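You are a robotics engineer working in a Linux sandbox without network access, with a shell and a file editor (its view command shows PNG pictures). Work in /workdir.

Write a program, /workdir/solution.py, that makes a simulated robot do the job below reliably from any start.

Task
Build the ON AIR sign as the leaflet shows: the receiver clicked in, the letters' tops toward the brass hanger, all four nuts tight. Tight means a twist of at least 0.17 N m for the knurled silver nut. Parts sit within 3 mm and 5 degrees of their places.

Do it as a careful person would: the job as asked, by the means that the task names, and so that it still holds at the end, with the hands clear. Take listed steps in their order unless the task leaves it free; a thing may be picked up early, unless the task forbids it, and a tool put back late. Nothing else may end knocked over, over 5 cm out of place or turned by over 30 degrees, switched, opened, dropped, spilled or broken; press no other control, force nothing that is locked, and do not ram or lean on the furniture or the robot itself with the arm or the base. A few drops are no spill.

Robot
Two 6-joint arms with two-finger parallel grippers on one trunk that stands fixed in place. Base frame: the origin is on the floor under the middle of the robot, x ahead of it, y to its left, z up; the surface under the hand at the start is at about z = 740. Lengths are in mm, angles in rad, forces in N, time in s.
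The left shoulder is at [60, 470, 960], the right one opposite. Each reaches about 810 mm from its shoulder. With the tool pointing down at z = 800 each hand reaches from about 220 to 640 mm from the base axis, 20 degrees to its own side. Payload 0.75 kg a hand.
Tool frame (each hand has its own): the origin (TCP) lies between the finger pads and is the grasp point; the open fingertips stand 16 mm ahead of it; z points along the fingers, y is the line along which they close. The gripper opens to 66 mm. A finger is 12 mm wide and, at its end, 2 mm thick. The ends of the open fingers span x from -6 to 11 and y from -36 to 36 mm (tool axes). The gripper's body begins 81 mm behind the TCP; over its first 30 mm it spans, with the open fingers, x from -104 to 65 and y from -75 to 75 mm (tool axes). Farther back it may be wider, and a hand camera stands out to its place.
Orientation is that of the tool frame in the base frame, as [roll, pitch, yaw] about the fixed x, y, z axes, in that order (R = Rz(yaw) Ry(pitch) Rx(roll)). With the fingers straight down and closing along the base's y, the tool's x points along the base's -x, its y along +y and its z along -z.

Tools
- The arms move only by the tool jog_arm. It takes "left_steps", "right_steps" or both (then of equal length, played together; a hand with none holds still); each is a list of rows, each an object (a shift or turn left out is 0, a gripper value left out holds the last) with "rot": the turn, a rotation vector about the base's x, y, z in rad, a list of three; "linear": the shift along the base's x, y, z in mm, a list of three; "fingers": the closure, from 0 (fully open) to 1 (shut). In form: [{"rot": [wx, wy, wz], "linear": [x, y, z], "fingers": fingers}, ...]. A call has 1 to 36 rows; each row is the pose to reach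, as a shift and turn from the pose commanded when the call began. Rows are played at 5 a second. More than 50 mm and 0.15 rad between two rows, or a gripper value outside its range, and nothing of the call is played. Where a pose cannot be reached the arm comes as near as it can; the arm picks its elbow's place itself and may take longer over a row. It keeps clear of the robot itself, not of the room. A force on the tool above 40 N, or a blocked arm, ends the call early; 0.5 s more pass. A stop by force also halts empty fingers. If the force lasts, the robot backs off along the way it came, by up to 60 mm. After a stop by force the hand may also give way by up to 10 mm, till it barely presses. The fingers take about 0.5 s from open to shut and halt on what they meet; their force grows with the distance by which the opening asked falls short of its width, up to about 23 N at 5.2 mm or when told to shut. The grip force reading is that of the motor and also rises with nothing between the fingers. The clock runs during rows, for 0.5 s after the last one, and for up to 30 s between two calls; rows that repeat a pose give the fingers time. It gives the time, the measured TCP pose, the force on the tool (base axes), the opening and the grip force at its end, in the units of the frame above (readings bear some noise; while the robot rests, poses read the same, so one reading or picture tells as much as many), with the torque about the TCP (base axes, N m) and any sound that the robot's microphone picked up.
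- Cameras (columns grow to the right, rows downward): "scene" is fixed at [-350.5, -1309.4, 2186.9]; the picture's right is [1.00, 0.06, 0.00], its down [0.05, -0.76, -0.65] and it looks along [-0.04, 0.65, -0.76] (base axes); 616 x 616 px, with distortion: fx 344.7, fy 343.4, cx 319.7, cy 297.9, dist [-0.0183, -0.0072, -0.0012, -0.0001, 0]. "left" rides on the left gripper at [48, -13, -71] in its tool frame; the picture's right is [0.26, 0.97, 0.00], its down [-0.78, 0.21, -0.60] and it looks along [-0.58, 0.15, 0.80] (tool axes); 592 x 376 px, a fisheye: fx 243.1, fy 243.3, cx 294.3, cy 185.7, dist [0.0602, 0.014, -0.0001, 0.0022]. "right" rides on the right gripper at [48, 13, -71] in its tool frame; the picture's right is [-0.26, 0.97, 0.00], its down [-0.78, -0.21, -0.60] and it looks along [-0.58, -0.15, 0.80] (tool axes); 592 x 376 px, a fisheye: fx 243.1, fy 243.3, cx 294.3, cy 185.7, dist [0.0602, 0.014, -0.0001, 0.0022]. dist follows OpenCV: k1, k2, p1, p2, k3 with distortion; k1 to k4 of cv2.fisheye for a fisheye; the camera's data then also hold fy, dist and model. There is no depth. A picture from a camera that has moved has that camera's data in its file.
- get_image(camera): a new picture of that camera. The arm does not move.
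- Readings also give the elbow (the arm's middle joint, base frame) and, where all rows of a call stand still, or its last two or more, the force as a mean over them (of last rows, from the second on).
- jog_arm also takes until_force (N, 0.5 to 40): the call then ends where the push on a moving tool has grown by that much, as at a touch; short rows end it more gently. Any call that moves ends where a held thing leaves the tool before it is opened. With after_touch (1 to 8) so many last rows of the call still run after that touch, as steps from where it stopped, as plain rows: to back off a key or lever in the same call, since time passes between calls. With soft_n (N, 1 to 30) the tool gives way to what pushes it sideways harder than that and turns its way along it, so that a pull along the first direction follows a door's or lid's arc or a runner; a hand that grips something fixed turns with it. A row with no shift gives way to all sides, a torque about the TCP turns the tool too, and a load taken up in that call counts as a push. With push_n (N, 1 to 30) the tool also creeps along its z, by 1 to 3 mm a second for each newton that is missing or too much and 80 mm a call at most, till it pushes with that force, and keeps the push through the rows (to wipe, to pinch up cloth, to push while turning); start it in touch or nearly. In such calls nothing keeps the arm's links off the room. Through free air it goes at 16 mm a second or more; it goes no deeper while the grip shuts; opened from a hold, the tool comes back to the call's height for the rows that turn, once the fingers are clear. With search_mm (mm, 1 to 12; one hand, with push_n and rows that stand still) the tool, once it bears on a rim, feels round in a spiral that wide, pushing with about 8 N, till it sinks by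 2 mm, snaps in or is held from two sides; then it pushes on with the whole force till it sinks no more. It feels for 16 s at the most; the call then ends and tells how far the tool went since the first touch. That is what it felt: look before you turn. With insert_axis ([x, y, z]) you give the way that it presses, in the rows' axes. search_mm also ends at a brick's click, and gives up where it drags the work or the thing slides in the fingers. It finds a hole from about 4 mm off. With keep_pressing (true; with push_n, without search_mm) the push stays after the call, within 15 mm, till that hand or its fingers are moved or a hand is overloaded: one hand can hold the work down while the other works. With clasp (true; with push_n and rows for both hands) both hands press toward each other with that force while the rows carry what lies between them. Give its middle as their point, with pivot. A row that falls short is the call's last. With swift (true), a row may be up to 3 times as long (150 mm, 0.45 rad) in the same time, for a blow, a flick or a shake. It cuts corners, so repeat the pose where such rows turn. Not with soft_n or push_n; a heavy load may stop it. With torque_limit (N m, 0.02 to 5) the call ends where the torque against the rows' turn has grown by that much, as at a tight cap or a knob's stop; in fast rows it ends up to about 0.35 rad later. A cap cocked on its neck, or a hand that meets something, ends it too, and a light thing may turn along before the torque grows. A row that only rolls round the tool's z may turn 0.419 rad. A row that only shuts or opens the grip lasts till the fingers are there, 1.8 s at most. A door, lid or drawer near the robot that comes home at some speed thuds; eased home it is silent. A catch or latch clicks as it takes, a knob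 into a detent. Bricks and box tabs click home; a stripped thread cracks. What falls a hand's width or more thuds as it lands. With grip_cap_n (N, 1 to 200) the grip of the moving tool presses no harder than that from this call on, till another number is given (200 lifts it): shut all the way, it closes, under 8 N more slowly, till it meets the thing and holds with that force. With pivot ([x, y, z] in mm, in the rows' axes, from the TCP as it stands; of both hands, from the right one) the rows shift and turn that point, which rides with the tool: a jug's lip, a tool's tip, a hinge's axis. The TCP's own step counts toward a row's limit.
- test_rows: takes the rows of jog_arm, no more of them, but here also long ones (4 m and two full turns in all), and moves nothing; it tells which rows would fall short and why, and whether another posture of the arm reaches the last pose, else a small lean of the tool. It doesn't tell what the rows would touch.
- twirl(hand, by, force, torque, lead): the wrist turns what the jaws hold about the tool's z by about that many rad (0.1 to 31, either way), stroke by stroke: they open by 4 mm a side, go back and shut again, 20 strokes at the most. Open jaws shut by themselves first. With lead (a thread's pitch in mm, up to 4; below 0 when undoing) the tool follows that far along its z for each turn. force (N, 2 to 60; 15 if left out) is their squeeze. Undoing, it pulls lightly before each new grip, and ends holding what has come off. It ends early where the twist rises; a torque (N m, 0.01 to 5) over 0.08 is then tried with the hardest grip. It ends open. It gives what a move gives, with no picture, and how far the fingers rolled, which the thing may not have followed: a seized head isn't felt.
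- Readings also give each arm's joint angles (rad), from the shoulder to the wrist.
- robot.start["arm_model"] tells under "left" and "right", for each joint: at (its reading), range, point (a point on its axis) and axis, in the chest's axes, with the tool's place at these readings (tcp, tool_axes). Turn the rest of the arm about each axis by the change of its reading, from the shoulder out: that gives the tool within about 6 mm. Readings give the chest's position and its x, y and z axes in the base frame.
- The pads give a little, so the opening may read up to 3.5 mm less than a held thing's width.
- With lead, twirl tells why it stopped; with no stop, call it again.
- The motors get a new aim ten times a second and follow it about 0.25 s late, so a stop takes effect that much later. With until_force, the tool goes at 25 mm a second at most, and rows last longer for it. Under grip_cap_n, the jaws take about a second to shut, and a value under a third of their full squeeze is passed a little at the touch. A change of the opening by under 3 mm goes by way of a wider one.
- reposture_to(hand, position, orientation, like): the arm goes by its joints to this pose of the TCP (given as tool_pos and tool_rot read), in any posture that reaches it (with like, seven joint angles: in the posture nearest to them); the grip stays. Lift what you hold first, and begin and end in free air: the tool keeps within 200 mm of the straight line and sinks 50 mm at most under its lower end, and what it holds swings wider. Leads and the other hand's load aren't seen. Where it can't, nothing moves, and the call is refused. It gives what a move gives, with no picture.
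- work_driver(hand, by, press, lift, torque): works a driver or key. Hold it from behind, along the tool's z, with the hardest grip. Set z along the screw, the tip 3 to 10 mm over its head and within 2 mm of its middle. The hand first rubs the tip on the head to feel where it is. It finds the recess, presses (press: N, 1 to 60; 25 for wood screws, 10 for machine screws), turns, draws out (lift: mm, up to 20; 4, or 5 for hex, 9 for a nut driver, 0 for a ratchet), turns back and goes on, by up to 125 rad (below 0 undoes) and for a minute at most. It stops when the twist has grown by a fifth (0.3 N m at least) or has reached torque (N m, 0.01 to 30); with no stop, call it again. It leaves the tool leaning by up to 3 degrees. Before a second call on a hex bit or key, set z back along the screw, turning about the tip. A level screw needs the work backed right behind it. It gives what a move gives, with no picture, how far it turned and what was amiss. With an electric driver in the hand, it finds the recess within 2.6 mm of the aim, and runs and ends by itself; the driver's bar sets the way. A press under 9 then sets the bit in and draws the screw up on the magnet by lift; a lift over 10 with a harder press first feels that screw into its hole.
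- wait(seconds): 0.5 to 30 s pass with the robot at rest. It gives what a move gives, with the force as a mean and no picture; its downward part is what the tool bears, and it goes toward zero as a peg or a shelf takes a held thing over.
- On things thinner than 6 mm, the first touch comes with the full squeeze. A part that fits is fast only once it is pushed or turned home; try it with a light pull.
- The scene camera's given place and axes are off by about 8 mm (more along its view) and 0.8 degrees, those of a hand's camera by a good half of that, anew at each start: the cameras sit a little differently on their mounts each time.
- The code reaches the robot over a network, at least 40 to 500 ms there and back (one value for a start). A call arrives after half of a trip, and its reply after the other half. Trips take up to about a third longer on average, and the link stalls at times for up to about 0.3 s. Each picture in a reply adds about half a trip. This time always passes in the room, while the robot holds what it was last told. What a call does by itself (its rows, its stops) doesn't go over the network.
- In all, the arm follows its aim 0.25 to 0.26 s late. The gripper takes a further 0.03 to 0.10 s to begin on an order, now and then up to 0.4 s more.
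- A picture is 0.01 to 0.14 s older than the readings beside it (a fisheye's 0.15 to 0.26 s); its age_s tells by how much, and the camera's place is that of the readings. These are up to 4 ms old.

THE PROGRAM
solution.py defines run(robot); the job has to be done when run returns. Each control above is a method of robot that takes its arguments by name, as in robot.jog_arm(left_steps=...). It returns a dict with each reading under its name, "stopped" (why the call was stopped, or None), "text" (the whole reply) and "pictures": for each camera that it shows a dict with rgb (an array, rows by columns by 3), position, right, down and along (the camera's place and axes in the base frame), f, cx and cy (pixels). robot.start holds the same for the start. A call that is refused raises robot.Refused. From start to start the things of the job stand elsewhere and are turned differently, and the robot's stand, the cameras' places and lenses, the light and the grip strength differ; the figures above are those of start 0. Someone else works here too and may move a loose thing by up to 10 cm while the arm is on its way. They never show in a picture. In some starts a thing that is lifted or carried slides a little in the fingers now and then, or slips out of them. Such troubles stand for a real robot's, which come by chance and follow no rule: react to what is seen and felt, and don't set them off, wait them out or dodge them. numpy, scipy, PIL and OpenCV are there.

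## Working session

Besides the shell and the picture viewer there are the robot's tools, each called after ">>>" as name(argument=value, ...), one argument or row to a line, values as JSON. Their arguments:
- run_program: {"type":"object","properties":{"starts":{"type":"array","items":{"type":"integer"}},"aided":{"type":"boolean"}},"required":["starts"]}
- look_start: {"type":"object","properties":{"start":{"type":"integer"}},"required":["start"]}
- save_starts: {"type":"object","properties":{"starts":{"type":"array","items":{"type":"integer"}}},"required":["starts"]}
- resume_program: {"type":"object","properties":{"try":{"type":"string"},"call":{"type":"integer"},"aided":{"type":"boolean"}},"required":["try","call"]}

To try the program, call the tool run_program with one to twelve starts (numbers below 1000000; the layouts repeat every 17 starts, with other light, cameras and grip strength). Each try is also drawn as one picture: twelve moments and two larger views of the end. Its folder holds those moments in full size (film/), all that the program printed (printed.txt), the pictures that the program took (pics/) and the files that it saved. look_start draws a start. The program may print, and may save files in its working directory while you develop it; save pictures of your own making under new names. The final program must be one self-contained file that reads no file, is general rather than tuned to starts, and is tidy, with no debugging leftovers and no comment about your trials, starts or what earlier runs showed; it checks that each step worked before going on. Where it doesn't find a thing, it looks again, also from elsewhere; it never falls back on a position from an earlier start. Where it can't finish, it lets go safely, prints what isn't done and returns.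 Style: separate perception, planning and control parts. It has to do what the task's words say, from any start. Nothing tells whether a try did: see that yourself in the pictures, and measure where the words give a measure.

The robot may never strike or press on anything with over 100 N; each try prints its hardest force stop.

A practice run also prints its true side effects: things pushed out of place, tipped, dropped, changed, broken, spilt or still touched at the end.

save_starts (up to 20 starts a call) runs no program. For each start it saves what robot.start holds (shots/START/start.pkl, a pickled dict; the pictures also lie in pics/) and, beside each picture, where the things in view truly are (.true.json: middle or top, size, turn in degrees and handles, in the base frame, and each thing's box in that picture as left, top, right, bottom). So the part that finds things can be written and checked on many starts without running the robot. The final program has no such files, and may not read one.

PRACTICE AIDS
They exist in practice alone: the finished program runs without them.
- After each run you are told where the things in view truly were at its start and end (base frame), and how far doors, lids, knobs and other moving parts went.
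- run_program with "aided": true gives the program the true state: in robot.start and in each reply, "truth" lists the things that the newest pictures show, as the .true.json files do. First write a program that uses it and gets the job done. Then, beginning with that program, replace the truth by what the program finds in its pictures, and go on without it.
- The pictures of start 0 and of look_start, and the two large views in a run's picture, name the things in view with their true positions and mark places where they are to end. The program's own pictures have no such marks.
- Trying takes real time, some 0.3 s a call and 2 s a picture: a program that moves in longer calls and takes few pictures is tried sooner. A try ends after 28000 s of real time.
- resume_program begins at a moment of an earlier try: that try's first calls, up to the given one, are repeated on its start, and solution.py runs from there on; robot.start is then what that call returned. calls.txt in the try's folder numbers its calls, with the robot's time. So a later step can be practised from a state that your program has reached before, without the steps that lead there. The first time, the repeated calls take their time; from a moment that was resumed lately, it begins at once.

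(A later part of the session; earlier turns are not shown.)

```bash
cd /workdir && cat src/c_edges.py src/d_calib.py
```

```text
# =====================================================================================
# Perception: pictures and outlines
# =====================================================================================

class Lens:
    """The fisheye of a hand camera."""

    def __init__(self, picture):
        self.focal = np.array([picture["f"], picture["fy"]], float)
        self.centre = np.array([picture["cx"], picture["cy"]], float)
        self.k = np.array(picture["dist"], float)
        self.size = picture["rgb"].shape[:2]

    def project(self, points):
        off = np.hypot(points[..., 0], points[..., 1]) + 1e-9
        angle = np.arctan2(off, points[..., 2])
        a2, k = angle * angle, self.k
        scale = angle * (1 + a2 * (k[0] + a2 * (k[1] + a2 * (k[2] + a2 * k[3])))) / off
        return points[..., :2] * scale[..., None] * self.focal + self.centre

    def blind(self, mount, gap):
        """The pixels that show no scene: the picture's rim and the fingers."""
        fingers = np.zeros(self.size, np.uint8)
        share = np.linspace(0, 1, 7)[:, None, None, None]
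        for side, hull in itertools.product((-1, 1), FINGER_HULLS):
            corners = np.array(hull, float)
            corners[:, 1] = side * (corners[:, 1] + gap / 2)
            corners = carry(inverse(mount), corners)
            lines = np.round(self.project(corners[:, None] * share + corners[None] * (1 - share))).astype(np.int32)
            for k, j, i in itertools.combinations(range(len(hull)), 3):
                cv2.fillPoly(fingers, [np.vstack([lines[:, i, j], lines[:, k, i], lines[:, j, k]])], 1)
        return np.maximum(self.rim(), cv2.dilate(fingers, cv2.getStructuringElement(cv2.MORPH_ELLIPSE, (7, 7))))

    def rim(self):
        rows, columns = np.indices(self.size)
        rim = (np.hypot(columns - self.centre[0], rows - self.centre[1]) > 293).astype(np.uint8)
        rim[:4] = rim[-4:] = rim[:, :4] = rim[:, -4:] = 1
        return rim


def sample(image, pixels):
    grid = pixels.reshape(-1, pixels.shape[-2], 2).astype(np.float32)
    values = cv2.remap(image, grid[..., 0], grid[..., 1], cv2.INTER_LINEAR, borderMode=cv2.BORDER_REPLICATE)
    return values.reshape(pixels.shape[:-1] + image.shape[2:])


@dataclass(eq=False)
class View:
    """A hand camera's picture, with the arm's state when it was taken."""
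    hand: str
    q: np.ndarray
    gap: float
    lens: Lens
    image: np.ndarray
    blind: np.ndarray = None
    wood: np.ndarray = None
    learnt: bool = False

    def shows(self, pixels):
        return sample(self.blind, pixels) == 0


# An outline has one row for each point on an edge: its place, the edge's direction, the
# direction out of the thing, and the way the colour changes going out (0: any way).
ANY, BRIGHTER, DARKER = np.zeros(3), np.full(3, 1 / 3), np.full(3, -1 / 3)
TO_WOOD, FROM_RED, FROM_SILVER = np.array([[0.5, 0.35, 0.15], [-0.55, 0.45, 0.3], [0.25, -0.25, -0.9]])


def edge_rows(points, along, outward, colour):
    return np.hstack([np.broadcast_to(part, points.shape) for part in (points, along, outward, colour)])


def edge_line(a, b, outward, colour, count):
    a, b = np.array(a, float), np.array(b, float)
    return edge_rows(a + (np.arange(count)[:, None] + 0.5) / count * (b - a), (b - a) / norm(b - a), outward, colour)


def edge_rectangle(half, z, colour, pitch, corner, centre=(0, 0), hollow=False):
    sides = []
    for axis, sign in itertools.product((0, 1), (-1, 1)):
        out, run = sign * np.eye(3)[axis], (half[1 - axis] - corner) * np.eye(3)[1 - axis]
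        middle = np.r_[centre, z] + out * half[axis]
        sides.append(edge_line(middle - run, middle + run, -out if hollow else out, colour, int(2 * norm(run) / pitch)))
    return np.vstack(sides)


def edge_circle(centre, radius, colour, count, hollow=False):
    angle = np.arange(count) * 2 * np.pi / count
    out = np.c_[np.cos(angle), np.sin(angle), 0 * angle]
    return edge_rows(centre + radius * out, np.cross(UP, out), -out if hollow else out, colour)


def edge_flanks(centre, radius, low, high, eye, colour, count):
    """The two sides of an upright cylinder."""
    towards = eye[:2] - centre
    far = max(norm(towards), 1e-6)
    if far < 4 * radius:
        return np.zeros((0, 12))
    towards, cosine = towards / far, radius / far
    across = np.sqrt(1 - cosine**2) * np.array([-towards[1], towards[0]])
    outs = [cosine * towards + sign * across for sign in (-1, 1)]
    return np.vstack([edge_line(np.r_[centre + radius * out, low], np.r_[centre + radius * out, high],
                                np.r_[out, 0], colour, count) for out in outs])


def facing(edges, eye):
    sight = eye - edges[:, :3]
    return (sight * edges[:, 6:9]).sum(1) / norm(sight, axis=1)


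def silhouette(top, depth, eye, least=0.03):
    """Of a slab: its top edges on the far side, its bottom edges on the near side."""
    face = facing(top, eye)
    bottom = top[face > least].copy()
    bottom[:, 2] -= depth
    bottom[:, 8] = -1
    return np.vstack([top[face <= 0.03], bottom])


def frame_covers(points, eye, frame):
    """Which of the points a frame with this pose hides from the eye."""
    points, eye = carry(inverse(frame), points), carry(inverse(frame), eye)
    covered = np.zeros(len(points), bool)
    for z in (0, -SHEET):
        at = np.abs(eye + (points - eye) * ((z - eye[2]) / (points[:, 2] - eye[2]))[:, None])[:, :2]
        covered |= np.all(at < np.add(PANEL, 2), axis=1) & np.any(at > np.subtract(WINDOW, 2), axis=1)
    return covered & (points[:, 2] < -SHEET)


def finger_outline(eye, gap):
    edges = []
    for side in (-1, 1):
        def at(x, out, z):
            return np.array([x, side * (gap / 2 + out), z])
        inner_face_seen = gap / 2 - side * eye[1]
        if inner_face_seen > 8:
            edges.append(edge_line(at(-2.54, 0.45, 11.1), at(-25.19, 6.86, -50), [-1, -0.3 * side, 0], BRIGHTER, 30))
        if inner_face_seen > 12:
            edges.append(edge_line(at(0.4, 0.04, FINGERTIP), at(6.5, 0.04, FINGERTIP), UP, BRIGHTER, 8))
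        edges.append(edge_line(at(9.69, 3.96, 11.4), at(16.12, 18.41, -21), [0.3, side, 0.3], BRIGHTER, 24))
    return np.vstack(edges)


def stud_outline(eye, stud, low=0.0):
    tip = edge_circle(np.r_[stud, STUD_HEIGHT], 2.2, ANY, 12)
    flanks = edge_flanks(stud, STUD_RADIUS, low + 4, STUD_HEIGHT - 3, eye, ANY, max(0, int((48 - low) / 4)))
    return np.vstack([tip[facing(tip, eye) < -0.2], flanks])


def board_outline(eye, receiver_in=False):
    edges = [silhouette(edge_rectangle(PANEL, 0, TO_WOOD, 5, 9), 11.5, eye),
             silhouette(edge_rectangle(SOCKET_OUTER, SOCKET_HEIGHT, DARKER, 3, 2, SOCKET_AT), SOCKET_HEIGHT, eye)]
    if receiver_in:
        edges[1] = edges[1][facing(edges[1], eye) > -0.1]
        top = edge_rectangle(RECEIVER, SEAT["receiver"], DARKER, 3, 2, SOCKET_AT)
        edges.append(top[facing(top, eye) < -0.35])
    else:
        inner = edge_rectangle(SOCKET_INNER, SOCKET_HEIGHT, DARKER, 3, 4, SOCKET_AT, hollow=True)
        edges.append(silhouette(inner, SOCKET_HEIGHT, eye))
    return np.vstack(edges)


def frame_outline(eye):
    rims = [edge_rectangle(PANEL, 0, ANY, 5, 9), edge_rectangle((71.8, 46.7), 0, ANY, 5, 3, hollow=True)]
    return np.vstack([silhouette(rim, SHEET, eye, 0.3) for rim in rims])


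def bare_frame_outline(eye):
    holes = [edge_circle(np.r_[stud, 0], BORE["frame"], DARKER, 12, hollow=True) for stud in STUDS]
    return np.vstack([frame_outline(eye)] + holes)


SPINE, SPINE_ALONG = letter_spine()


def plate_outline(eye):
    """The letters, which are walls with a rounded top."""
    edges = []
    for sign in (-1, 1):
        out = sign * np.c_[SPINE_ALONG[:, 1], -SPINE_ALONG[:, 0]]
        aside, above = ((eye[:2] - SPINE) * out).sum(1), eye[2] - LETTER_AXIS
        angle = np.arctan2(above, aside) - np.arccos(np.minimum(1, LETTER_RADIUS / np.hypot(aside, above)))
        near = aside > LETTER_RADIUS
        points = np.c_[SPINE + out * LETTER_RADIUS * np.where(near, 1, np.cos(angle))[:, None],
                       np.where(near, LETTER_FOOT, LETTER_AXIS + LETTER_RADIUS * np.sin(angle))]
        edges.append(edge_rows(points, np.c_[SPINE_ALONG, 0 * angle],
                               np.c_[out * np.cos(angle)[:, None], np.sin(angle)], FROM_RED))
    return np.vstack(edges)


def receiver_outline(eye):
    return edge_rectangle(RECEIVER, 0, FROM_SILVER, 2, 2)


def round_outline(eye, kind):
    radius, origin = FACE_RADIUS[kind], np.zeros(3)
    rim = edge_circle(origin, radius, TO_WOOD if kind == "short" else FROM_SILVER, 36)
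    if kind == "short":
        edges = [silhouette(rim, HEIGHT[kind], eye), edge_flanks(origin[:2], radius, -12, -2, eye, TO_WOOD, 5)]
    else:
        edges = [rim]
    if kind != "nut":
        edges.append(edge_circle(origin, BORE[kind], DARKER, 14, hollow=True))
    return np.vstack(edges)


OUTLINES = {"board": board_outline, "frame": bare_frame_outline, "plate": plate_outline, "receiver": receiver_outline,
            **{kind: functools.partial(round_outline, kind=kind) for kind in ROUND}}


# =====================================================================================
# Perception: fitting outlines to pictures
# =====================================================================================

@dataclass
class Fit:
    """A thing's pose, how firmly the picture fixes it, and how much of its outline agrees."""
    pose: np.ndarray
    firmness: np.ndarray
    agreeing: int
    shown: int

    @property
    def share(self):
        return self.agreeing / max(self.shown, 1)


def projected(view, seen, edges):
    """Pixels, outward normals and tangents of the edges of a thing with the pose `seen` in the camera."""
    points = carry(seen, edges[:, :3])
    pixels = view.lens.project(points)
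    along = view.lens.project(points + 0.1 * edges[:, 3:6] @ seen[:3, :3].T) - pixels
    along /= norm(along, axis=1, keepdims=True) + 1e-12
    out = view.lens.project(points + 0.1 * edges[:, 6:9] @ seen[:3, :3].T) - pixels
    normal = np.c_[along[:, 1], -along[:, 0]]
    return pixels, normal * np.where((normal * out).sum(1) < 0, -1, 1)[:, None], along


def contrast(change, colour):
    return np.where(np.any(colour != 0, axis=-1), (change * colour).sum(-1), norm(change, axis=-1) / 1.732)


def find_edges(view, seen, edges, reach):
    """Looks across each edge for the nearest strong change of colour."""
    pixels, normal, along = projected(view, seen, edges)
    shown = view.shows(pixels)
    if not shown.any():
        return None
    edges, pixels, normal, along = edges[shown], pixels[shown], normal[shown], along[shown]
    offsets = np.arange(-reach - 1, reach + 1.01, 0.5)
    strip = pixels[:, None] + offsets[:, None] * normal[:, None]
    colours = sum(sample(view.image, strip + k * along[:, None]) for k in (-1, 0, 1)) / 3
    score, offsets = contrast(colours[:, 2:] - colours[:, :-2], edges[:, None, 9:]), offsets[1:-1]
    peak = (score[:, 1:-1] >= score[:, :-2]) & (score[:, 1:-1] > score[:, 2:]) & view.shows(strip[:, 2:-2])
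    merit = peak * np.sqrt(np.maximum(score[:, 1:-1], 0)) * np.exp(-0.5 * (offsets[1:-1] / reach) ** 2)
    best, rows = merit.argmax(1) + 1, np.arange(len(edges))
    before, top, after = score[rows, best - 1], score[rows, best], score[rows, best + 1]
    offset = offsets[best] + 0.25 * (before - after) / np.minimum(before - 2 * top + after, -1e-6)
    weight = np.where((merit.max(1) > 0) & (top > 2.5), np.minimum(top / 12, 1), 0)
    return edges[:, :3], pixels + np.clip(offset, -reach, reach)[:, None] * normal, normal, weight


def fit_outline(shots, guess, doubt, reaches):
    """Fits one pose to the shots, each (view, camera pose, outline). `doubt` is the guess's covariance."""
    thing, prior = guess, np.linalg.inv(doubt)
    firmness, agreeing, shown = np.zeros((6, 6)), 0, 0
    for reach in reaches:
        found = [(view, inverse(camera), find_edges(view, inverse(camera) @ thing,
                                                    outline(carry(inverse(thing), camera[:3, 3])), reach))
                 for view, camera, outline in shots]
        for turn in range(4):
            tolerance = max(0.4, reach / (3 + 1.5 * turn))
            firmness, pull, agreeing, shown = np.zeros((6, 6)), np.zeros(6), 0, 0
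            for view, to_camera, edges in found:
                if edges is None:
                    continue
                points, targets, normal, weight = edges
                pixels = view.lens.project(carry(to_camera @ thing, points + 0.01 * np.eye(4, 3, -1)[:, None]))
                miss = ((targets - pixels[0]) * normal).sum(1)
                slope = 100 * ((pixels[1:] - pixels[0]) * normal).sum(2).T
                slope = np.c_[slope, np.cross(points, slope)]
                trust = weight / (1 + (miss / tolerance) ** 2) ** 2 / tolerance**2
                firmness += slope.T @ (trust[:, None] * slope)
                pull += slope.T @ (trust * miss)
                agreeing += int(((weight > 0) & (np.abs(miss) < 0.8)).sum())
                shown += len(miss)
            thing = stepped(thing, np.linalg.solve(firmness + prior, pull + prior @ step_between(thing, guess)))
    return Fit(thing, firmness, agreeing, shown)


def slide_outline(view, camera, outline, guess, span, turns=(0.0,)):
    """Slides and turns an outline in its own plane to where the picture's edges suit it best."""
    scale = norm(camera[:3, 3] - guess[:3, 3]) / view.lens.focal[0]
    pitch = max(1.2 * scale, span / 14)
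    blur = max(1.0, 0.7 * pitch / scale)
    image = cv2.GaussianBlur(view.image, (0, 0), 0.6 * blur)
    ticks = np.arange(-np.ceil(span / pitch), np.ceil(span / pitch) + 1) * pitch
    shifts = np.array([(x, y, 0) for x in ticks for y in ticks if np.hypot(x, y) <= span + pitch])
    best = (-np.inf, guess)
    for turn in turns:
        thing = guess @ pose(axes=rot_z(turn))
        seen = inverse(camera) @ thing
        edges = outline(inverse(seen)[:3, 3])
        edges = edges[::len(edges) // 130 + 1]
        normal = projected(view, seen, edges)[1]
        pixels = view.lens.project(carry(seen, edges[:, :3] + shifts[:, None]))
        change = sample(image, pixels + blur * normal) - sample(image, pixels - blur * normal)
        shown = view.shows(pixels)
        score = (np.tanh(contrast(change, edges[:, 9:]) / 30) * shown).sum(1) / (shown.sum(1) + 0.2 * len(edges))
        best = max(best, (score.max(), thing @ pose(shifts[score.argmax()])), key=lambda entry: entry[0])
    return best[1]


def fit_mount(views, nominal):
    """Where a camera sits on its gripper, from the outlines of the fingers in its pictures."""
    shots = [(View(v.hand, v.q, v.gap, v.lens, np.minimum(v.image, 110), v.lens.rim()), np.eye(4),
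              functools.partial(finger_outline, gap=v.gap)) for v in views]
    about_camera = adjoint(nominal)
    doubt = about_camera @ spread(3, 3, 0.006, 0.006) @ about_camera.T
    starts = [np.zeros(3)] + [sign * 3 * np.eye(3)[axis] for axis in (0, 1) for sign in (-1, 1)]
    fits = [fit_outline(shots[:3], inverse(pose(start) @ nominal), doubt, (24, 14, 8, 4, 2)) for start in starts]
    rough = max(fits, key=lambda fit: fit.agreeing)
    fit = fit_outline(shots, rough.pose, doubt, (4, 2, 2))
    return inverse(fit.pose), fit.share


# =====================================================================================
# Perception: where the hands and the board truly are
# =====================================================================================

class Calibration:
    """A Kalman filter over each arm's errors (joint offsets, shoulder pose) and the board's place."""

    ARM = {"left": slice(0, 12), "right": slice(12, 24)}
    BOARD = slice(24, 27)
    ARM_DOUBT = np.array([0.015, 0.02, 0.02, 0.04, 0.04, 0.04, 2, 2, 4, 0.004, 0.004, 0.002])
    PICTURE_NOISE = spread(0.7, 0.7, 0.004, 0.004)

    def __init__(self):
        self.kinematics = {hand: Kinematics(hand) for hand in HANDS}
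        self.mount = {}
        self.state = np.zeros(27)
        self.covariance = np.diag(np.r_[self.ARM_DOUBT, self.ARM_DOUBT, 1, 1, 1] ** 2)

    def _stand(self, hand, state):
        shoulder = pose(self.kinematics[hand].shoulder)
        return stepped(shoulder, state[self.ARM[hand]][6:]) @ inverse(shoulder)

    def tool(self, hand, q, state=None):
        state = self.state if state is None else state
        return self._stand(hand, state) @ self.kinematics[hand].forward(q + state[self.ARM[hand]][:6])

    def joints(self, hand, tool):
        """The joint readings at which the tool truly has this pose, or None."""
        q = self.kinematics[hand].backward(inverse(self._stand(hand, self.state)) @ tool)
        return None if q is None else q - self.state[self.ARM[hand]][:6]

    def camera(self, view, state=None):
        return self.tool(view.hand, view.q, state) @ self.mount[view.hand]

    def board(self, state=None):
        x, y, yaw = (self.state if state is None else state)[self.BOARD]
        return level_pose((x, y), TABLE + HEIGHT["board"], yaw)

    def loosen_board(self, shift, yaw):
        self.covariance[self.BOARD, self.BOARD] += np.diag(np.square([shift, shift, yaw]))

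    def set_board(self, board, shift, yaw):
        self.state[self.BOARD] = board[0, 3], board[1, 3], yaw_of(board)
        self.covariance[self.BOARD, :] = self.covariance[:, self.BOARD] = 0
        self.loosen_board(shift, yaw)

    def _linearised(self, view, state):
        """The board in the view's camera, how that changes with the state, and the arm's own scatter."""
        def seen(at):
            return inverse(self.camera(view, at)) @ self.board(at)
        here, slope = seen(state), np.zeros((6, 27))
        for i in itertools.chain(range(27)[self.ARM[view.hand]], range(27)[self.BOARD]):
            slope[:, i] = step_between(here, seen(state + 1e-5 * np.eye(27)[i])) / 1e-5
        lever = adjoint(inverse(self.board(state)) @ self.tool(view.hand, view.q, state))
        return here, slope, lever @ self.PICTURE_NOISE @ lever.T

    def board_doubt(self, view):
        _, slope, noise = self._linearised(view, self.state)
        return slope @ self.covariance @ slope.T + noise

    def learn(self, view, fit):
        """Takes in a fit of the board that was made with the present state."""
        seen = inverse(self.camera(view)) @ fit.pose
        fit_noise = np.linalg.inv(fit.firmness / 6 + np.linalg.inv(spread(30, 30, 0.3, 0.3)))
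        state = self.state
        for _ in range(2):
            here, slope, noise = self._linearised(view, state)
            miss = step_between(here, seen) + slope @ (state - self.state)
            total = np.linalg.inv(slope @ self.covariance @ slope.T + noise + fit_noise)
            gain = self.covariance @ slope.T @ total
            state = self.state + gain @ miss
        self.state, self.covariance = state, self.covariance - gain @ slope @ self.covariance
        self.covariance = (self.covariance + self.covariance.T) / 2
        return float(miss @ total @ miss)
```

```bash
cd /workdir && cat src/e_find.py src/f_scene.py
```

```text
# =====================================================================================
# Perception: finding things on the table
# =====================================================================================

BENCH = (160.0, -640.0), (800.0, 640.0)


class TopView:
    """A picture redrawn as seen from straight above, for things at one height."""

    def __init__(self, view, camera, z, pitch, area=BENCH):
        xs, ys = (np.arange(area[0][i], area[1][i], pitch) for i in (0, 1))
        self.points = np.stack(np.broadcast_arrays(xs[None], ys[:, None], z), -1)
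        pixels = view.lens.project(carry(inverse(camera), self.points))
        sight = camera[:3, 3] - self.points
        far = norm(sight, axis=2)
        self.colour = sample(view.image, pixels)
        self.detail = view.shows(pixels) * sight[..., 2] / far * view.lens.focal[0] / far


def table_colour(view, camera):
    top = TopView(view, camera, TABLE, 8.0, ((220, -520), (680, 520)))
    colours = top.colour[top.detail > 0.3 * top.detail.max()] + 4
    red, green, blue = colours.T
    wood = colours[(red > 1.03 * green) & (red < 1.4 * green) & (red > 1.22 * blue) & (red < 2.1 * blue) & (red > 70)]
    return np.median(wood, axis=0) if len(wood) > 20 else np.array([200.0, 165.0, 120.0])


def tints(colour, wood):
    """Against the table's colour: lightness, greyness (0 for wood, 1 for grey, below 0 for gold), redness."""
    red, green, blue = np.moveaxis((colour + 4) / wood, -1, 0)
    return (red + green) / 2, np.log(blue / red) / np.log(wood[0] / wood[2]), np.log(red / green) / 0.6


LOOKS_LIKE = {
    "board": lambda light, grey, red: np.clip(2 * grey - 0.4, 0, 1) * np.clip(4.5 - 4 * light, 0, 1),
    "frame": lambda light, grey, red: np.maximum(np.clip(-3 * grey - 0.6, 0, 1) * (red < 0.3), np.clip(8 * light - 9, 0, 1)),
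    "plate": lambda light, grey, red: np.clip(2 * red - 0.6, 0, 1) * (light > 0.3),
    "receiver": lambda light, grey, red: np.clip(2 * grey - 0.4, 0, 1) * np.clip(4 * light - 3, 0, 1),
    "table": lambda light, grey, red: (np.abs(grey) < 0.4) * (np.abs(red) < 0.25) * (light > 0.45) * 1.0,
}


def mosaic(views, calibration, kind, z, pitch, area=BENCH):
    """How much each spot looks like this kind of thing (NaN where unseen), and the spots' places."""
    total, weight = 0.0, 0.0
    for view in views:
        top = TopView(view, calibration.camera(view), z, pitch, area)
        total = total + top.detail**3 * LOOKS_LIKE[kind](*tints(top.colour, view.wood))
        weight = weight + top.detail**3
    return np.where(weight > 0.005, total / (weight + 1e-12), np.nan).astype(np.float32), top.points


def stencil(kind, yaw, pitch):
    """Weights that are positive on the thing and negative on what should lie bare around it."""
    reach = {"plate": 95, "receiver": 38}.get(kind, 145)
    ticks = np.arange(-(reach // pitch), reach // pitch + 1) * pitch
    local = np.stack(np.meshgrid(ticks, ticks), -1) @ rot_z(yaw)[:2, :2]

    def within(half, margin=0):
        return np.all(np.abs(local) < np.add(half, margin), axis=-1)

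    if kind == "plate":
        on = np.min([norm(local - point, axis=-1) for point in SPINE[::2]], axis=0) < 4.5
        around = within((70, 62))
    elif kind == "receiver":
        on, around = within(RECEIVER), within(RECEIVER, 8)
    else:
        on, around = within(PANEL) & ~(within(WINDOW) & (kind == "frame")), within(PANEL, 14)
    around = around & ~on
    return (on / on.sum() - around / around.sum()).astype(np.float32)


def spot_flat_things(views, calibration, kind, z, count, area=BENCH):
    """The likeliest poses of a board, frame, plate or receiver, best first."""
    pitch = {"plate": 2.5, "receiver": 2.5}.get(kind, 4.0)
    likeness, points = mosaic(views, calibration, kind, z, pitch, area)
    likeness = np.nan_to_num(likeness, nan=0.25)
    yaws = np.arange(0, 2 * np.pi if kind == "plate" else np.pi, 0.17 if kind == "receiver" else 0.085)
    scores = np.array([cv2.filter2D(likeness, -1, stencil(kind, yaw, pitch), borderType=cv2.BORDER_CONSTANT)
                       for yaw in yaws])
    best, poses = scores.max(0), []
    for _ in range(count):
        at = np.unravel_index(best.argmax(), best.shape)
        if best[at] < 0.15:
            break
        poses.append(level_pose(points[at], z, yaws[scores[:, at[0], at[1]].argmax()]))
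        best[norm(points - points[at], axis=2) < (30 if kind == "receiver" else 60)] = 0
    return poses


def prospect(view, camera, outline, thing):
    """How well a view shows a thing: the share of its outline in sight, and that weighed by nearness."""
    seen = inverse(camera) @ thing
    eye = inverse(seen)[:3, 3]
    share = view.shows(view.lens.project(carry(seen, outline(eye)[:, :3]))).mean()
    return share, share * eye[2] / norm(eye) ** 2


def fit_board_anew(view, camera, guess):
    """The board from a rough guess, which may be a half turn out."""
    fits = []
    for flip in (0, np.pi):
        start = slide_outline(view, camera, board_outline, guess @ pose(axes=rot_z(flip)), 45, np.linspace(-0.12, 0.12, 7))
        fits.append(fit_outline([(view, camera, board_outline)], start, spread(20, 20, 0.08, 0.1), (10, 7, 4, 2, 2)))
    return max(fits, key=lambda fit: fit.agreeing)


def calibrate_on_board(views, calibration):
    """Finds the board in these views and learns the arms' errors from it. Gives the views used, by hand."""
    used = {hand: 0 for hand in HANDS}
    for guess in spot_flat_things(views, calibration, "board", TABLE + HEIGHT["board"], 3):
        ranked = [(prospect(view, calibration.camera(view), board_outline, guess), view) for view in views]
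        ranked = [view for (share, _), view in sorted(ranked, key=lambda entry: -entry[0][1]) if share > 0.45]
        for view in ranked[:3] + ranked:
            camera = calibration.camera(view)
            if view.learnt or norm(camera[:3, 3] - guess[:3, 3]) > 480:
                continue
            if sum(used.values()) == 0:
                fit = fit_board_anew(view, camera, guess)
            else:
                start = slide_outline(view, camera, board_outline, calibration.board(), 20 if used[view.hand] else 45,
                                      np.linspace(-0.08, 0.08, 5))
                doubt = 4 * calibration.board_doubt(view) + spread(3, 1, 0.005, 0.02)
                fit = fit_outline([(view, camera, board_outline)], start, doubt, (8, 5, 3, 2, 2))
            trace("calib", view.hand, fit.shown, fit.share, step_between(calibration.board(), fit.pose))
            if fit.share > 0.68 and fit.agreeing > 70:
                if sum(used.values()) == 0:
                    calibration.set_board(fit.pose, 50, 0.3)
                trace("  chi", calibration.learn(view, fit))
                view.learnt = True
                used[view.hand] += 1
        if sum(used.values()):
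            break
    return used


@dataclass(eq=False)
class Thing:
    kind: str
    pose: np.ndarray
    weight: float = 1.0

    @property
    def xy(self):
        return self.pose[:2, 3]


def round_scores(view, camera, kind, z, area):
    """How well each spot shows the top of such a part: contrast all round its rim, and a hole or none."""
    pitch, radius = 1.5, FACE_RADIUS[kind]
    top = TopView(view, camera, z, pitch, area)

    def logged(colour, channel):
        return cv2.GaussianBlur(np.log(colour[..., channel] + 12), (0, 0), 0.7)

    def ring(image, distance):
        turns = np.arange(12) * np.pi / 6
        return np.array([cv2.warpAffine(image, np.array([[1, 0, x], [0, 1, y]]), image.shape[::-1],
                                        borderMode=cv2.BORDER_REPLICATE)
                         for x, y in distance / pitch * np.c_[np.cos(turns), np.sin(turns)]])

    shade = logged(top.colour, 0 if kind == "short" else 2)
    inside = ring(shade, radius - 2.8)
    hole = inside.mean(0) - shade
    if kind == "short":
        foot = logged(TopView(view, camera, z - HEIGHT[kind], pitch, area).colour, 0)
        rim = np.maximum(ring(shade, radius + 3), ring(foot, radius + 3)) - inside
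        middle = 3 * hole + 0.1
    else:
        rim = inside - ring(shade, radius + 3)
        middle = hole if kind == "long" else 0.6 - 4 * np.abs(hole)
    seen = cv2.erode(top.detail.astype(np.float32), np.ones((int(1.6 * radius / pitch),) * 2, np.uint8)) > 0.4
    return np.minimum(np.sort(rim, axis=0)[1:6].mean(0), middle) * seen, top


def spot_round_parts(view, camera, area, kinds=ROUND, floor=TABLE):
    found = []
    for kind in kinds:
        z = floor + HEIGHT[kind]
        score, top = round_scores(view, camera, kind, z, area)
        peaks = (score > 0.11) & (score == cv2.dilate(score, np.ones((11, 11), np.uint8)))
        for at in zip(*np.nonzero(peaks)):
            fit = fit_outline([(view, camera, OUTLINES[kind])], pose(top.points[at]), spread(3, 1.5, 0.01, 0.01), (3, 2))
            if fit.share > 0.6:
                found.append(Thing(kind, pose([*fit.pose[:2, 3], z]), min(score[at], 0.5) * fit.share * top.detail[at] ** 2))
    return found


def spot_receivers(view, calibration, area):
    camera, z, found = calibration.camera(view), TABLE + HEIGHT["receiver"], []
    for guess in spot_flat_things([view], calibration, "receiver", z, 3, area):
        start = slide_outline(view, camera, receiver_outline, guess, 6, np.linspace(-0.2, 0.2, 5))
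        fit = fit_outline([(view, camera, receiver_outline)], start, spread(4, 1.5, 0.01, 0.15), (4, 2, 2))
        if fit.share > 0.7 and fit.shown > 45:
            nearness = view.lens.focal[0] * (camera[2, 3] - z) / norm(camera[:3, 3] - fit.pose[:3, 3]) ** 2
            found.append(Thing("receiver", level_pose(fit.pose[:2, 3], z, yaw_of(fit.pose)), 0.5 * fit.share * nearness**2))
    return found


def around(xy, reach):
    return np.subtract(xy, reach), np.add(xy, reach)


def spot_small_parts(views, calibration):
    """All small parts that these views show standing on the table, the surest first."""
    sightings = []
    for view in views:
        camera = calibration.camera(view)
        low, high = around(camera[:2, 3] + 60 * camera[:2, 2], 270)
        area = np.maximum(low, (TABLE_EDGE - 10, -600)), np.minimum(high, (760, 600))
        sightings += spot_round_parts(view, camera, area) + spot_receivers(view, calibration, area)
    groups = []
    for sighting in sorted(sightings, key=lambda thing: -thing.weight):
        same = [g for g in groups if g[0].kind == sighting.kind and norm(g[0].xy - sighting.xy) < 12]
        if same:
            same[0].append(sighting)
        else:
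            groups.append([sighting])
    parts = []
    for group in sorted(groups, key=lambda g: -sum(thing.weight for thing in g)):
        weights = [thing.weight for thing in group]
        xy = np.average([thing.xy for thing in group], axis=0, weights=weights)
        if all(norm(xy - part.xy) > 17 for part in parts):
            parts.append(Thing(group[0].kind, level_pose(xy, group[0].pose[2, 3], yaw_of(group[0].pose)), sum(weights)))
    return parts


def spot_panel(views, calibration, kind, area=BENCH):
    """The frame or the plate, wherever it lies, or None."""
    outline = OUTLINES[kind]
    for guess in spot_flat_things(views, calibration, kind, TABLE + (19 if kind == "frame" else 26), 3, area):
        guess = raised(guess, -LETTER_AXIS) if kind == "plate" else guess
        ranked = sorted(views, key=lambda view: -prospect(view, calibration.camera(view), outline, guess)[1])
        for view in ranked[:3]:
            fit = refit_panel(view, calibration.camera(view), kind, guess, 15)
            if fit is not None:
                return Thing(kind, fit.pose)
    return None


def refit_panel(view, camera, kind, guess, span):
    start = slide_outline(view, camera, OUTLINES[kind], guess, span, np.linspace(-0.1, 0.1, 5))
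    fit = fit_outline([(view, camera, OUTLINES[kind])], start, spread(6, 8, 0.1, 0.08), (6, 4, 3, 2, 2))
    trace("panel", kind, fit.shown, fit.share, fit.pose[:3, 3], lean_of(fit.pose))
    return fit if fit.share > 0.6 and fit.agreeing > 70 else None


# =====================================================================================
# Perception: the sign as built so far, and what the hands hold
# =====================================================================================

@dataclass
class Scene:
    """What lies where, and what has been fitted (as (kind, stud) pairs; the stud may be None)."""
    parts: list = field(default_factory=list)
    panels: dict = field(default_factory=dict)
    fitted: set = field(default_factory=set)
    rests: list = field(default_factory=list)
    bare: np.ndarray = None
    clutter: np.ndarray = None

    def has(self, kind, stud=None):
        return (kind, stud) in self.fitted

    def stack_height(self, stud):
        return max([0.0] + [SEAT[kind] for kind, at in self.fitted if at in (stud, None) and kind != "receiver"])

    def loose(self, kind):
        return [part for part in self.parts if part.kind == kind]


def seat_pose(kind, stud=None):
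    """A part's place on the board."""
    xy = SOCKET_AT if kind == "receiver" else (0, 0) if stud is None else STUDS[stud]
    return level_pose(xy, SEAT[kind])


def lifted(edges, height):
    return edges + height * np.eye(12)[2]


def sign_outline(eye, scene, frame_over=None):
    """The board with what is on it. `frame_over` is the pose of a frame that is held above it."""
    edges = [board_outline(eye, scene.has("receiver"))]
    edges += [stud_outline(eye, STUDS[stud], scene.stack_height(stud)) for stud in range(4) if not scene.has("nut", stud)]
    edges = np.vstack(edges)
    frame = seat_pose("frame") if scene.has("frame") else frame_over
    if frame is not None:
        edges = edges[~frame_covers(edges[:, :3], eye, frame)]
    if scene.has("frame"):
        edges = np.vstack([edges, lifted(frame_outline(eye - SEAT["frame"] * UP), SEAT["frame"])])
    return edges


def track_board(view, calibration, scene, frame_held=None):
    """The board as this view shows it, which also refines the calibration; None if it isn't near its place."""
    camera, guess = calibration.camera(view), calibration.board()
    over = None if frame_held is None else inverse(guess) @ calibration.tool(view.hand, view.q) @ frame_held
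    outline = functools.partial(sign_outline, scene=scene, frame_over=over)
    doubt = 2 * calibration.board_doubt(view) + spread(1.5, 0.1, 0.001, 0.015)
    fit = fit_outline([(view, camera, outline)], guess, doubt, (5, 3, 2, 2))
    for span, turn in ((8, 0.06), (22, 0.2)):
        if fit.share < 0.72:
            start = slide_outline(view, camera, outline, guess, span, np.linspace(-turn, turn, 7))
            fit = max(fit, fit_outline([(view, camera, outline)], start, doubt, (5, 3, 2, 2)), key=lambda f: f.agreeing)
    change = step_between(guess, fit.pose)
    trace("board", view.hand, fit.shown, fit.share, change[:3], np.degrees(change[3:]))
    if fit.share < 0.5 or fit.agreeing < 30:
        return None
    seen = inverse(camera) @ fit.pose
    calibration.loosen_board(0.3 + max(0.0, norm(change[:2]) - 1), 0.003 + abs(change[5]))
    calibration.learn(view, fit)
    return calibration.camera(view) @ seen


def refit_part(view, camera, part, span):
    """A small part near where it was last seen, or None."""
    outline = OUTLINES[part.kind]
    turns = np.linspace(-0.15, 0.15, 5) if part.kind == "receiver" else (0.0,)
    start = slide_outline(view, camera, outline, part.pose, span, turns)
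    fit = fit_outline([(view, camera, outline)], start, spread(4, 1.0, 0.01, 0.1), (5, 3, 2))
    trace("part", part.kind, fit.shown, fit.share, step_between(part.pose, fit.pose)[:3])
    return fit.pose if fit.share > 0.55 and fit.agreeing > 15 else None


def measure_held(view, mount, kind, guess):
    """A held thing's pose in the tool's axes, or None where it isn't seen there."""
    outline, panel = OUTLINES[kind], kind in ("frame", "plate")
    shots = [(view, mount, outline)]
    if panel:
        fit = fit_outline(shots, guess, spread(3, 3, 0.05, 0.03), (12, 8, 5, 3, 2, 2))
    else:
        fit = fit_outline(shots, guess, spread(2, 0.7, 0.012, 0.03), (8, 5, 3, 2))
    if fit.share < 0.7:
        for tip in ((0, 0), (0.15, 0), (-0.15, 0), (0, 0.15), (0, -0.15)):
            start = slide_outline(view, mount, outline, guess @ pose(axes=rot([*tip, 0])), 8)
            other = fit_outline(shots, start, spread(4, 4, 0.12, 0.08), (10, 6, 4, 2, 2))
            fit = other if other.agreeing > 1.15 * fit.agreeing else fit
    change = step_between(guess, fit.pose)
    trace("held", kind, fit.shown, fit.share, fit.pose[:3, 3], change[:3], np.degrees(change[3:]))
    return fit.pose if fit.share > 0.5 else None
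```

```bash
cd /workdir && cat src/g_plan.py src/h_control.py
```

```text
# =====================================================================================
# Planning
# =====================================================================================

def corners(a, half, centre=(0, 0)):
    return carry(a, [(centre[0] + x * half[0], centre[1] + y * half[1], 0) for x, y in ((1, 1), (-1, 1), (-1, -1), (1, -1))])


class Relief:
    """The height of whatever stands on the table, on a grid."""

    PITCH = 2.0
    SHAPE = (640, 320)

    def __init__(self, scene, board, without=()):
        self.height = np.full(self.SHAPE, TABLE, np.float32)
        if scene.clutter is not None:
            self.height += scene.clutter
        for rest in scene.rests:
            for half, centre in REST_BARS:
                self.box(rest, half, centre)
        for thing in scene.parts + list(scene.panels.values()):
            if thing not in without:
                self.add(thing.kind, thing.pose)
        if "board" not in without:
            self.add("board", board)
            for kind, stud in scene.fitted:
                self.add(kind, board @ seat_pose(kind, stud))

    @classmethod
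    def cells(cls, points):
        cell = np.round((np.asarray(points)[..., :2] - BENCH[0]) / cls.PITCH).astype(np.int32)
        return np.clip(cell, 0, (cls.SHAPE[1] - 1, cls.SHAPE[0] - 1))

    def polygon(self, points, top):
        inside = cv2.fillConvexPoly(np.zeros(self.SHAPE, np.uint8), self.cells(points), 1)
        self.height[(inside > 0) & (self.height < top)] = top

    def box(self, a, half, centre=(0, 0), above=0.0):
        points = corners(a, half, centre)
        self.polygon(points, points[:, 2].max() + above)

    def disc(self, centre, radius):
        self.polygon(edge_circle(centre, radius, ANY, 16)[:, :3], centre[2])

    def add(self, kind, a):
        if kind in ROUND:
            self.disc(a[:3, 3], RADIUS[kind])
        elif kind == "receiver":
            self.box(a, RECEIVER)
        elif kind == "frame":
            for sign in (-1, 1):
                self.box(a, (PANEL[0], 14), (0, 61 * sign))
                self.box(a, (14, PANEL[1]), (86 * sign, 0))
        elif kind == "plate":
            self.box(a, PANEL)
            self.box(a, (62, 55), above=13)
        else:
            self.box(a, PANEL)
            self.box(a @ pose([0, 0, -11]), (14, 12), (0, 87))
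            self.box(a, SOCKET_OUTER, SOCKET_AT, SOCKET_HEIGHT)
            for stud in STUDS:
                self.disc(carry(a, np.r_[stud, STUD_HEIGHT]), STUD_RADIUS)

    @functools.lru_cache(maxsize=8)
    def widened(self, margin):
        size = 2 * int(round(margin / self.PITCH)) + 1
        return cv2.dilate(self.height, cv2.getStructuringElement(cv2.MORPH_ELLIPSE, (size, size)))

    def clearance(self, points, margin):
        """How far the lowest of these points lies above what is within `margin` of it."""
        cell = self.cells(points)
        return float((points[:, 2] - self.widened(margin)[cell[:, 1], cell[:, 0]]).min())


REST_BARS = [((6, 85), (53, 0)), ((6, 85), (-53, 0)), ((53, 6), (0, 0))]


@functools.lru_cache(maxsize=None)
def gripper_points(gap):
    points = []
    for side, hull in itertools.product((-1, 1), FINGER_HULLS[:2]):
        ends = np.array(hull, float)
        ends[:, 1] = side * (ends[:, 1] + gap / 2)
        points += [np.linspace(a, b, int(norm(a - b) / 4) + 2) for a, b in itertools.combinations(ends, 2)]
    for low, high in (((-104, -75, -111), (65, 75, -81)), ((28, -36, -85), (66, 36, -62))):
        grid = np.stack(np.meshgrid(*[np.linspace(a, b, int((b - a) / 9) + 2) for a, b in zip(low, high)]), -1)
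        points.append(grid.reshape(-1, 3))
    return np.vstack(points)


def load_points(kind, held):
    """Points on the underside of a held thing, in the tool's axes."""
    if kind in ("frame", "plate"):
        flat = [(x, y, -SHEET) for x in np.linspace(-100, 100, 21) for y in np.linspace(-75, 75, 16)]
        return carry(held, flat)
    rim = edge_circle(-HEIGHT[kind] * UP, RADIUS[kind], ANY, 16)[:, :3]
    return carry(held, np.vstack([rim, -HEIGHT[kind] * UP]))


@dataclass
class Grasp:
    hand: str
    tool: np.ndarray
    opening: float
    width: float
    cost: float = 0.0


class Planner:
    """Chooses grasps, places and paths."""

    EASY_REACH, FULL_REACH = 520.0, 590.0
    LEANS = (0.0, 0.15, 0.3, 0.45, 0.58, 0.68, 0.76)
    YAWS = np.arange(24) * np.pi / 12
    # Where the pads take a part: along the tool's x, and the fingertips' height over the part's foot.
    PINCH = {"long": (2.5, 10.0), "short": (2.5, 3.5), "nut": (0.0, 4.5), "receiver": (2.5, 8.0)}

    def __init__(self, calibration, scene):
        self.calibration, self.scene = calibration, scene

    def relief(self, *without):
        return Relief(self.scene, self.calibration.board(), without)

    def distance(self, hand, xy):
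        return norm(np.asarray(xy)[..., :2] - self.calibration.kinematics[hand].shoulder[:2], axis=-1)

    def strain(self, hand, tool, rises=(0.0,)):
        """How awkward a pose is for an arm, also when raised by each of `rises`; infinite where out of reach."""
        kinematics, worst = self.calibration.kinematics[hand], 0.0
        for rise in rises:
            q = self.calibration.joints(hand, raised(tool, rise))
            stretch = norm(tool[:3, 3] + rise * UP - kinematics.HAND * tool[:3, 2] - kinematics.shoulder)
            if not kinematics.allows(q) or stretch > self.FULL_REACH + (6 if rise else 0):
                return np.inf
            worst = max(worst, (max(0.0, stretch - self.EASY_REACH) / 45) ** 2 + 0.08 * q[5] ** 2 + q[3] ** 2)
        return worst

    @staticmethod
    def crowding(relief, tool, opening):
        """0 where the open gripper has ample room in this pose, infinite where it has none."""
        points = carry(tool, gripper_points(round(opening)))
        for margin, cost in ((12, 0.0), (8, 0.7), (4, 2.5), (2, 6.0)):
            if relief.clearance(points, margin) > 1.0:
                return cost
        return np.inf

    def part_tool(self, kind, xy, foot, yaw, lean):
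        """The tool's pose for a part whose foot is at this height."""
        along, tips = self.PINCH[kind]
        tips = tips if lean == 0 else min(tips, 3.0 + 0.5 * (HEIGHT[kind] - 14))
        pad = pose([along if lean == 0 else 2.5, 0, 10.0])
        height = foot + tips + (FINGERTIP - 10) * np.cos(lean) + 6.5 * np.sin(lean)
        return tool_pose([xy[0], xy[1], height], yaw, lean) @ inverse(pad)

    def part_grasps(self, hand, part, lean, relief, crosswise=False):
        """The ways to take a small part from the table with this hand and lean, best first."""
        if part.kind == "receiver":
            ways = [(yaw_of(part.pose) + k * np.pi / 2, 2 * RECEIVER[1 - k % 2]) for k in range(0, 4, 1 if crosswise else 2)]
        else:
            ways = [(yaw, 2 * RADIUS[part.kind]) for yaw in self.YAWS]
        grasps = []
        for yaw, width in ways:
            tool = self.part_tool(part.kind, part.xy, part.pose[2, 3] - HEIGHT[part.kind], yaw, lean)
            strain = self.strain(hand, tool, (0, 70))
            if np.isfinite(strain):
                cost, room = min((self.crowding(relief, tool, width + room) + extra, room) for room, extra in ((18, 0), (11, 1)))
                if np.isfinite(cost):
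                    grasps.append(Grasp(hand, tool, width + room, width, cost + strain))
        return sorted(grasps, key=lambda grasp: grasp.cost)

    def path(self, hand, start, goal, points, relief):
        """Tool poses from start to goal: up, across above everything, and down."""
        ends = [self.calibration.joints(hand, tool) for tool in (start, goal)]
        shares = np.linspace(0, 1, 25)
        across = [self.calibration.tool(hand, ends[0] + share * (ends[1] - ends[0])) for share in shares]
        across = [raised(tool, start[2, 3] + share * (goal[2, 3] - start[2, 3]) - tool[2, 3]) for tool, share in zip(across, shares)]
        lowest = np.array([tool[2, 3] + 14 - relief.clearance(carry(tool, points), 16) for tool in across])
        if all(tool[2, 3] >= low for tool, low in zip(across, lowest)):
            return across
        level = max(lowest.max(), min(start[2, 3], goal[2, 3]))
        return [start] + [raised(tool, max(0.0, level - tool[2, 3])) for tool in across] + [goal]


# =====================================================================================
# Control
# =====================================================================================

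class Trouble(Exception):
    """A step did not work out."""


class Arms:
    """Moves the arms in true poses, making up for their calibrated errors and their joints' friction."""

    SLACK = np.array([0.005, 0.018, 0.014, 0.003, 0.005, 0.005])

    def __init__(self, robot, calibration):
        self.robot, self.calibration = robot, calibration
        self.q, self.reading, self._blind = {}, None, {}
        self.lag = {hand: np.zeros(6) for hand in HANDS}
        self._read(robot.start)
        self.nominal_mount = {hand: inverse(calibration.kinematics[hand].forward(self.q[hand]))
                              @ self._camera_pose(robot.start["pictures"][hand]) for hand in HANDS}
        calibration.mount = dict(self.nominal_mount)

    @staticmethod
    def _camera_pose(picture):
        axes = Rotation.from_matrix(np.c_[picture["right"], picture["down"], picture["along"]]).as_matrix()
        return pose(picture["position"], axes)

    def _read(self, reply):
        self.reading = reply
        for hand in HANDS:
            axes = Rotation.from_euler("xyz", reply[hand + "_tool_rot"]).as_matrix()
            q = self.calibration.kinematics[hand].backward(pose(reply[hand + "_tool_pos"], axes))
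            self.q[hand] = np.delete(reply[hand + "_joint angles"], 2) if q is None else q
        return reply

    def tool(self, hand):
        return self.calibration.tool(hand, self.q[hand])

    def gap(self, hand):
        return self.reading[hand + "_finger_gap"]

    def look(self, hand):
        picture = self.robot.get_image(camera=hand)["pictures"][hand]
        q = self.calibration.kinematics[hand].backward(self._camera_pose(picture) @ inverse(self.nominal_mount[hand]))
        self.q[hand] = self.q[hand] if q is None else q
        image = cv2.GaussianBlur(np.asarray(picture["rgb"], np.float32), (0, 0), 0.7)
        return self.prepare(View(hand, self.q[hand], self.gap(hand), Lens(picture), image))

    def prepare(self, view):
        mount = self.calibration.mount[view.hand]
        key = (round(view.gap), mount.tobytes())
        if key not in self._blind:
            self._blind[key] = view.lens.blind(mount, view.gap)
        view.blind = self._blind[key]
        view.wood = table_colour(view, self.calibration.camera(view))
        return view

    def _jog(self, hand, rows, opening=None, **options):
        if opening is not None:
            rows = [dict(row, fingers=float(np.clip(1 - opening / OPEN, 0, 1))) for row in rows]
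        reply = self._read(self.robot.jog_arm(**{hand + "_steps": rows}, **options))
        if reply["stopped"] or options:
            trace("jog", hand, options, reply["stopped"], self.tool(hand)[:3, 3], reply[hand + "_wrist_force"], self.gap(hand), reply["text"].split("left_tool_pos")[0][-300:].replace("\n", " | "))
        return reply

    def follow(self, hand, path, pace=36.0, opening=None, dwell=1, **options):
        """Moves along these tool poses, `pace` mm a row at the most. Gives the last reply."""
        kinematics = self.calibration.kinematics[hand]
        lengths = [max(norm(step[:3]), norm(step[3:]) * 300, 1e-6) for step in map(step_between, path, path[1:])]
        marks = np.r_[0, np.cumsum(lengths)]
        count = int(np.ceil(marks[-1] / pace))
        if count > 2:
            strides = np.r_[0.35, 0.8, np.ones(count - 2), 0.8, 0.35, 0.1]
        else:
            strides = np.ones(count)
        targets = []
        for mark in np.cumsum(strides) / strides.sum() * marks[-1]:
            i = min(np.searchsorted(marks, mark) - 1, len(lengths) - 1)
            targets.append(self.calibration.joints(hand, blend(path[i], path[i + 1], (mark - marks[i]) / lengths[i])))
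        if any(q is None for q in targets):
            raise Trouble("a pose was out of reach")
        while targets:
            batch, targets = targets[:33], targets[33:]
            start, lag = self.q[hand], self.lag[hand]
            origin, previous, rows = kinematics.forward(start), start, []
            for q in batch:
                lag = np.where(np.abs(q - previous) > 0.0015, np.sign(q - previous) * self.SLACK / 2, lag)
                previous = np.where(np.abs(q - previous) > 0.0015, q, previous)
                aim = kinematics.forward(q + lag - self.lag[hand])
                rows.append({"linear": (aim[:3, 3] - origin[:3, 3]).tolist(),
                             "rot": rotvec(aim[:3, :3] @ origin[:3, :3].T).tolist()})
            reply = self._jog(hand, rows + rows[-1:] * (0 if targets else dwell), opening, **options)
            if reply["stopped"]:
                self.lag[hand] = np.zeros(6)
                break
            self.lag[hand] = np.clip(lag + batch[-1] - self.q[hand], -self.SLACK / 2, self.SLACK / 2)
        miss = step_between(path[-1], self.tool(hand))
        trace("moved", hand, path[-1][:3, 3], "by", float(marks[-1]), "miss", self.tool(hand)[:3, 3] - path[-1][:3, 3], np.degrees(miss[3:]))
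        return reply

    def move(self, hand, goal, pace=20.0, **options):
        return self.follow(hand, [self.tool(hand), goal], pace, **options)

    def settle(self, hand, goal, within=1.0, tries=3):
        for _ in range(tries):
            miss = step_between(goal, self.tool(hand))
            if max(norm(miss[:3]), 100 * norm(miss[3:])) < within:
                break
            self.move(hand, goal)

    def set_opening(self, hand, opening, **options):
        return self._jog(hand, [{}] * 3, opening, **options)

    def press(self, hand, force, rows=3, **options):
        """Presses along the fingers with this force."""
        self.lag[hand] = np.zeros(6)
        return self._jog(hand, [{}] * rows, push_n=force, **options)

    def twirl(self, hand, **options):
        self.lag[hand] = np.zeros(6)
        reply = self._read(self.robot.twirl(hand=hand, **options))
        trace("twirl", options, reply["stopped"], self.tool(hand)[:3, 3], reply["text"].replace("\n", " | "))
        return reply
```

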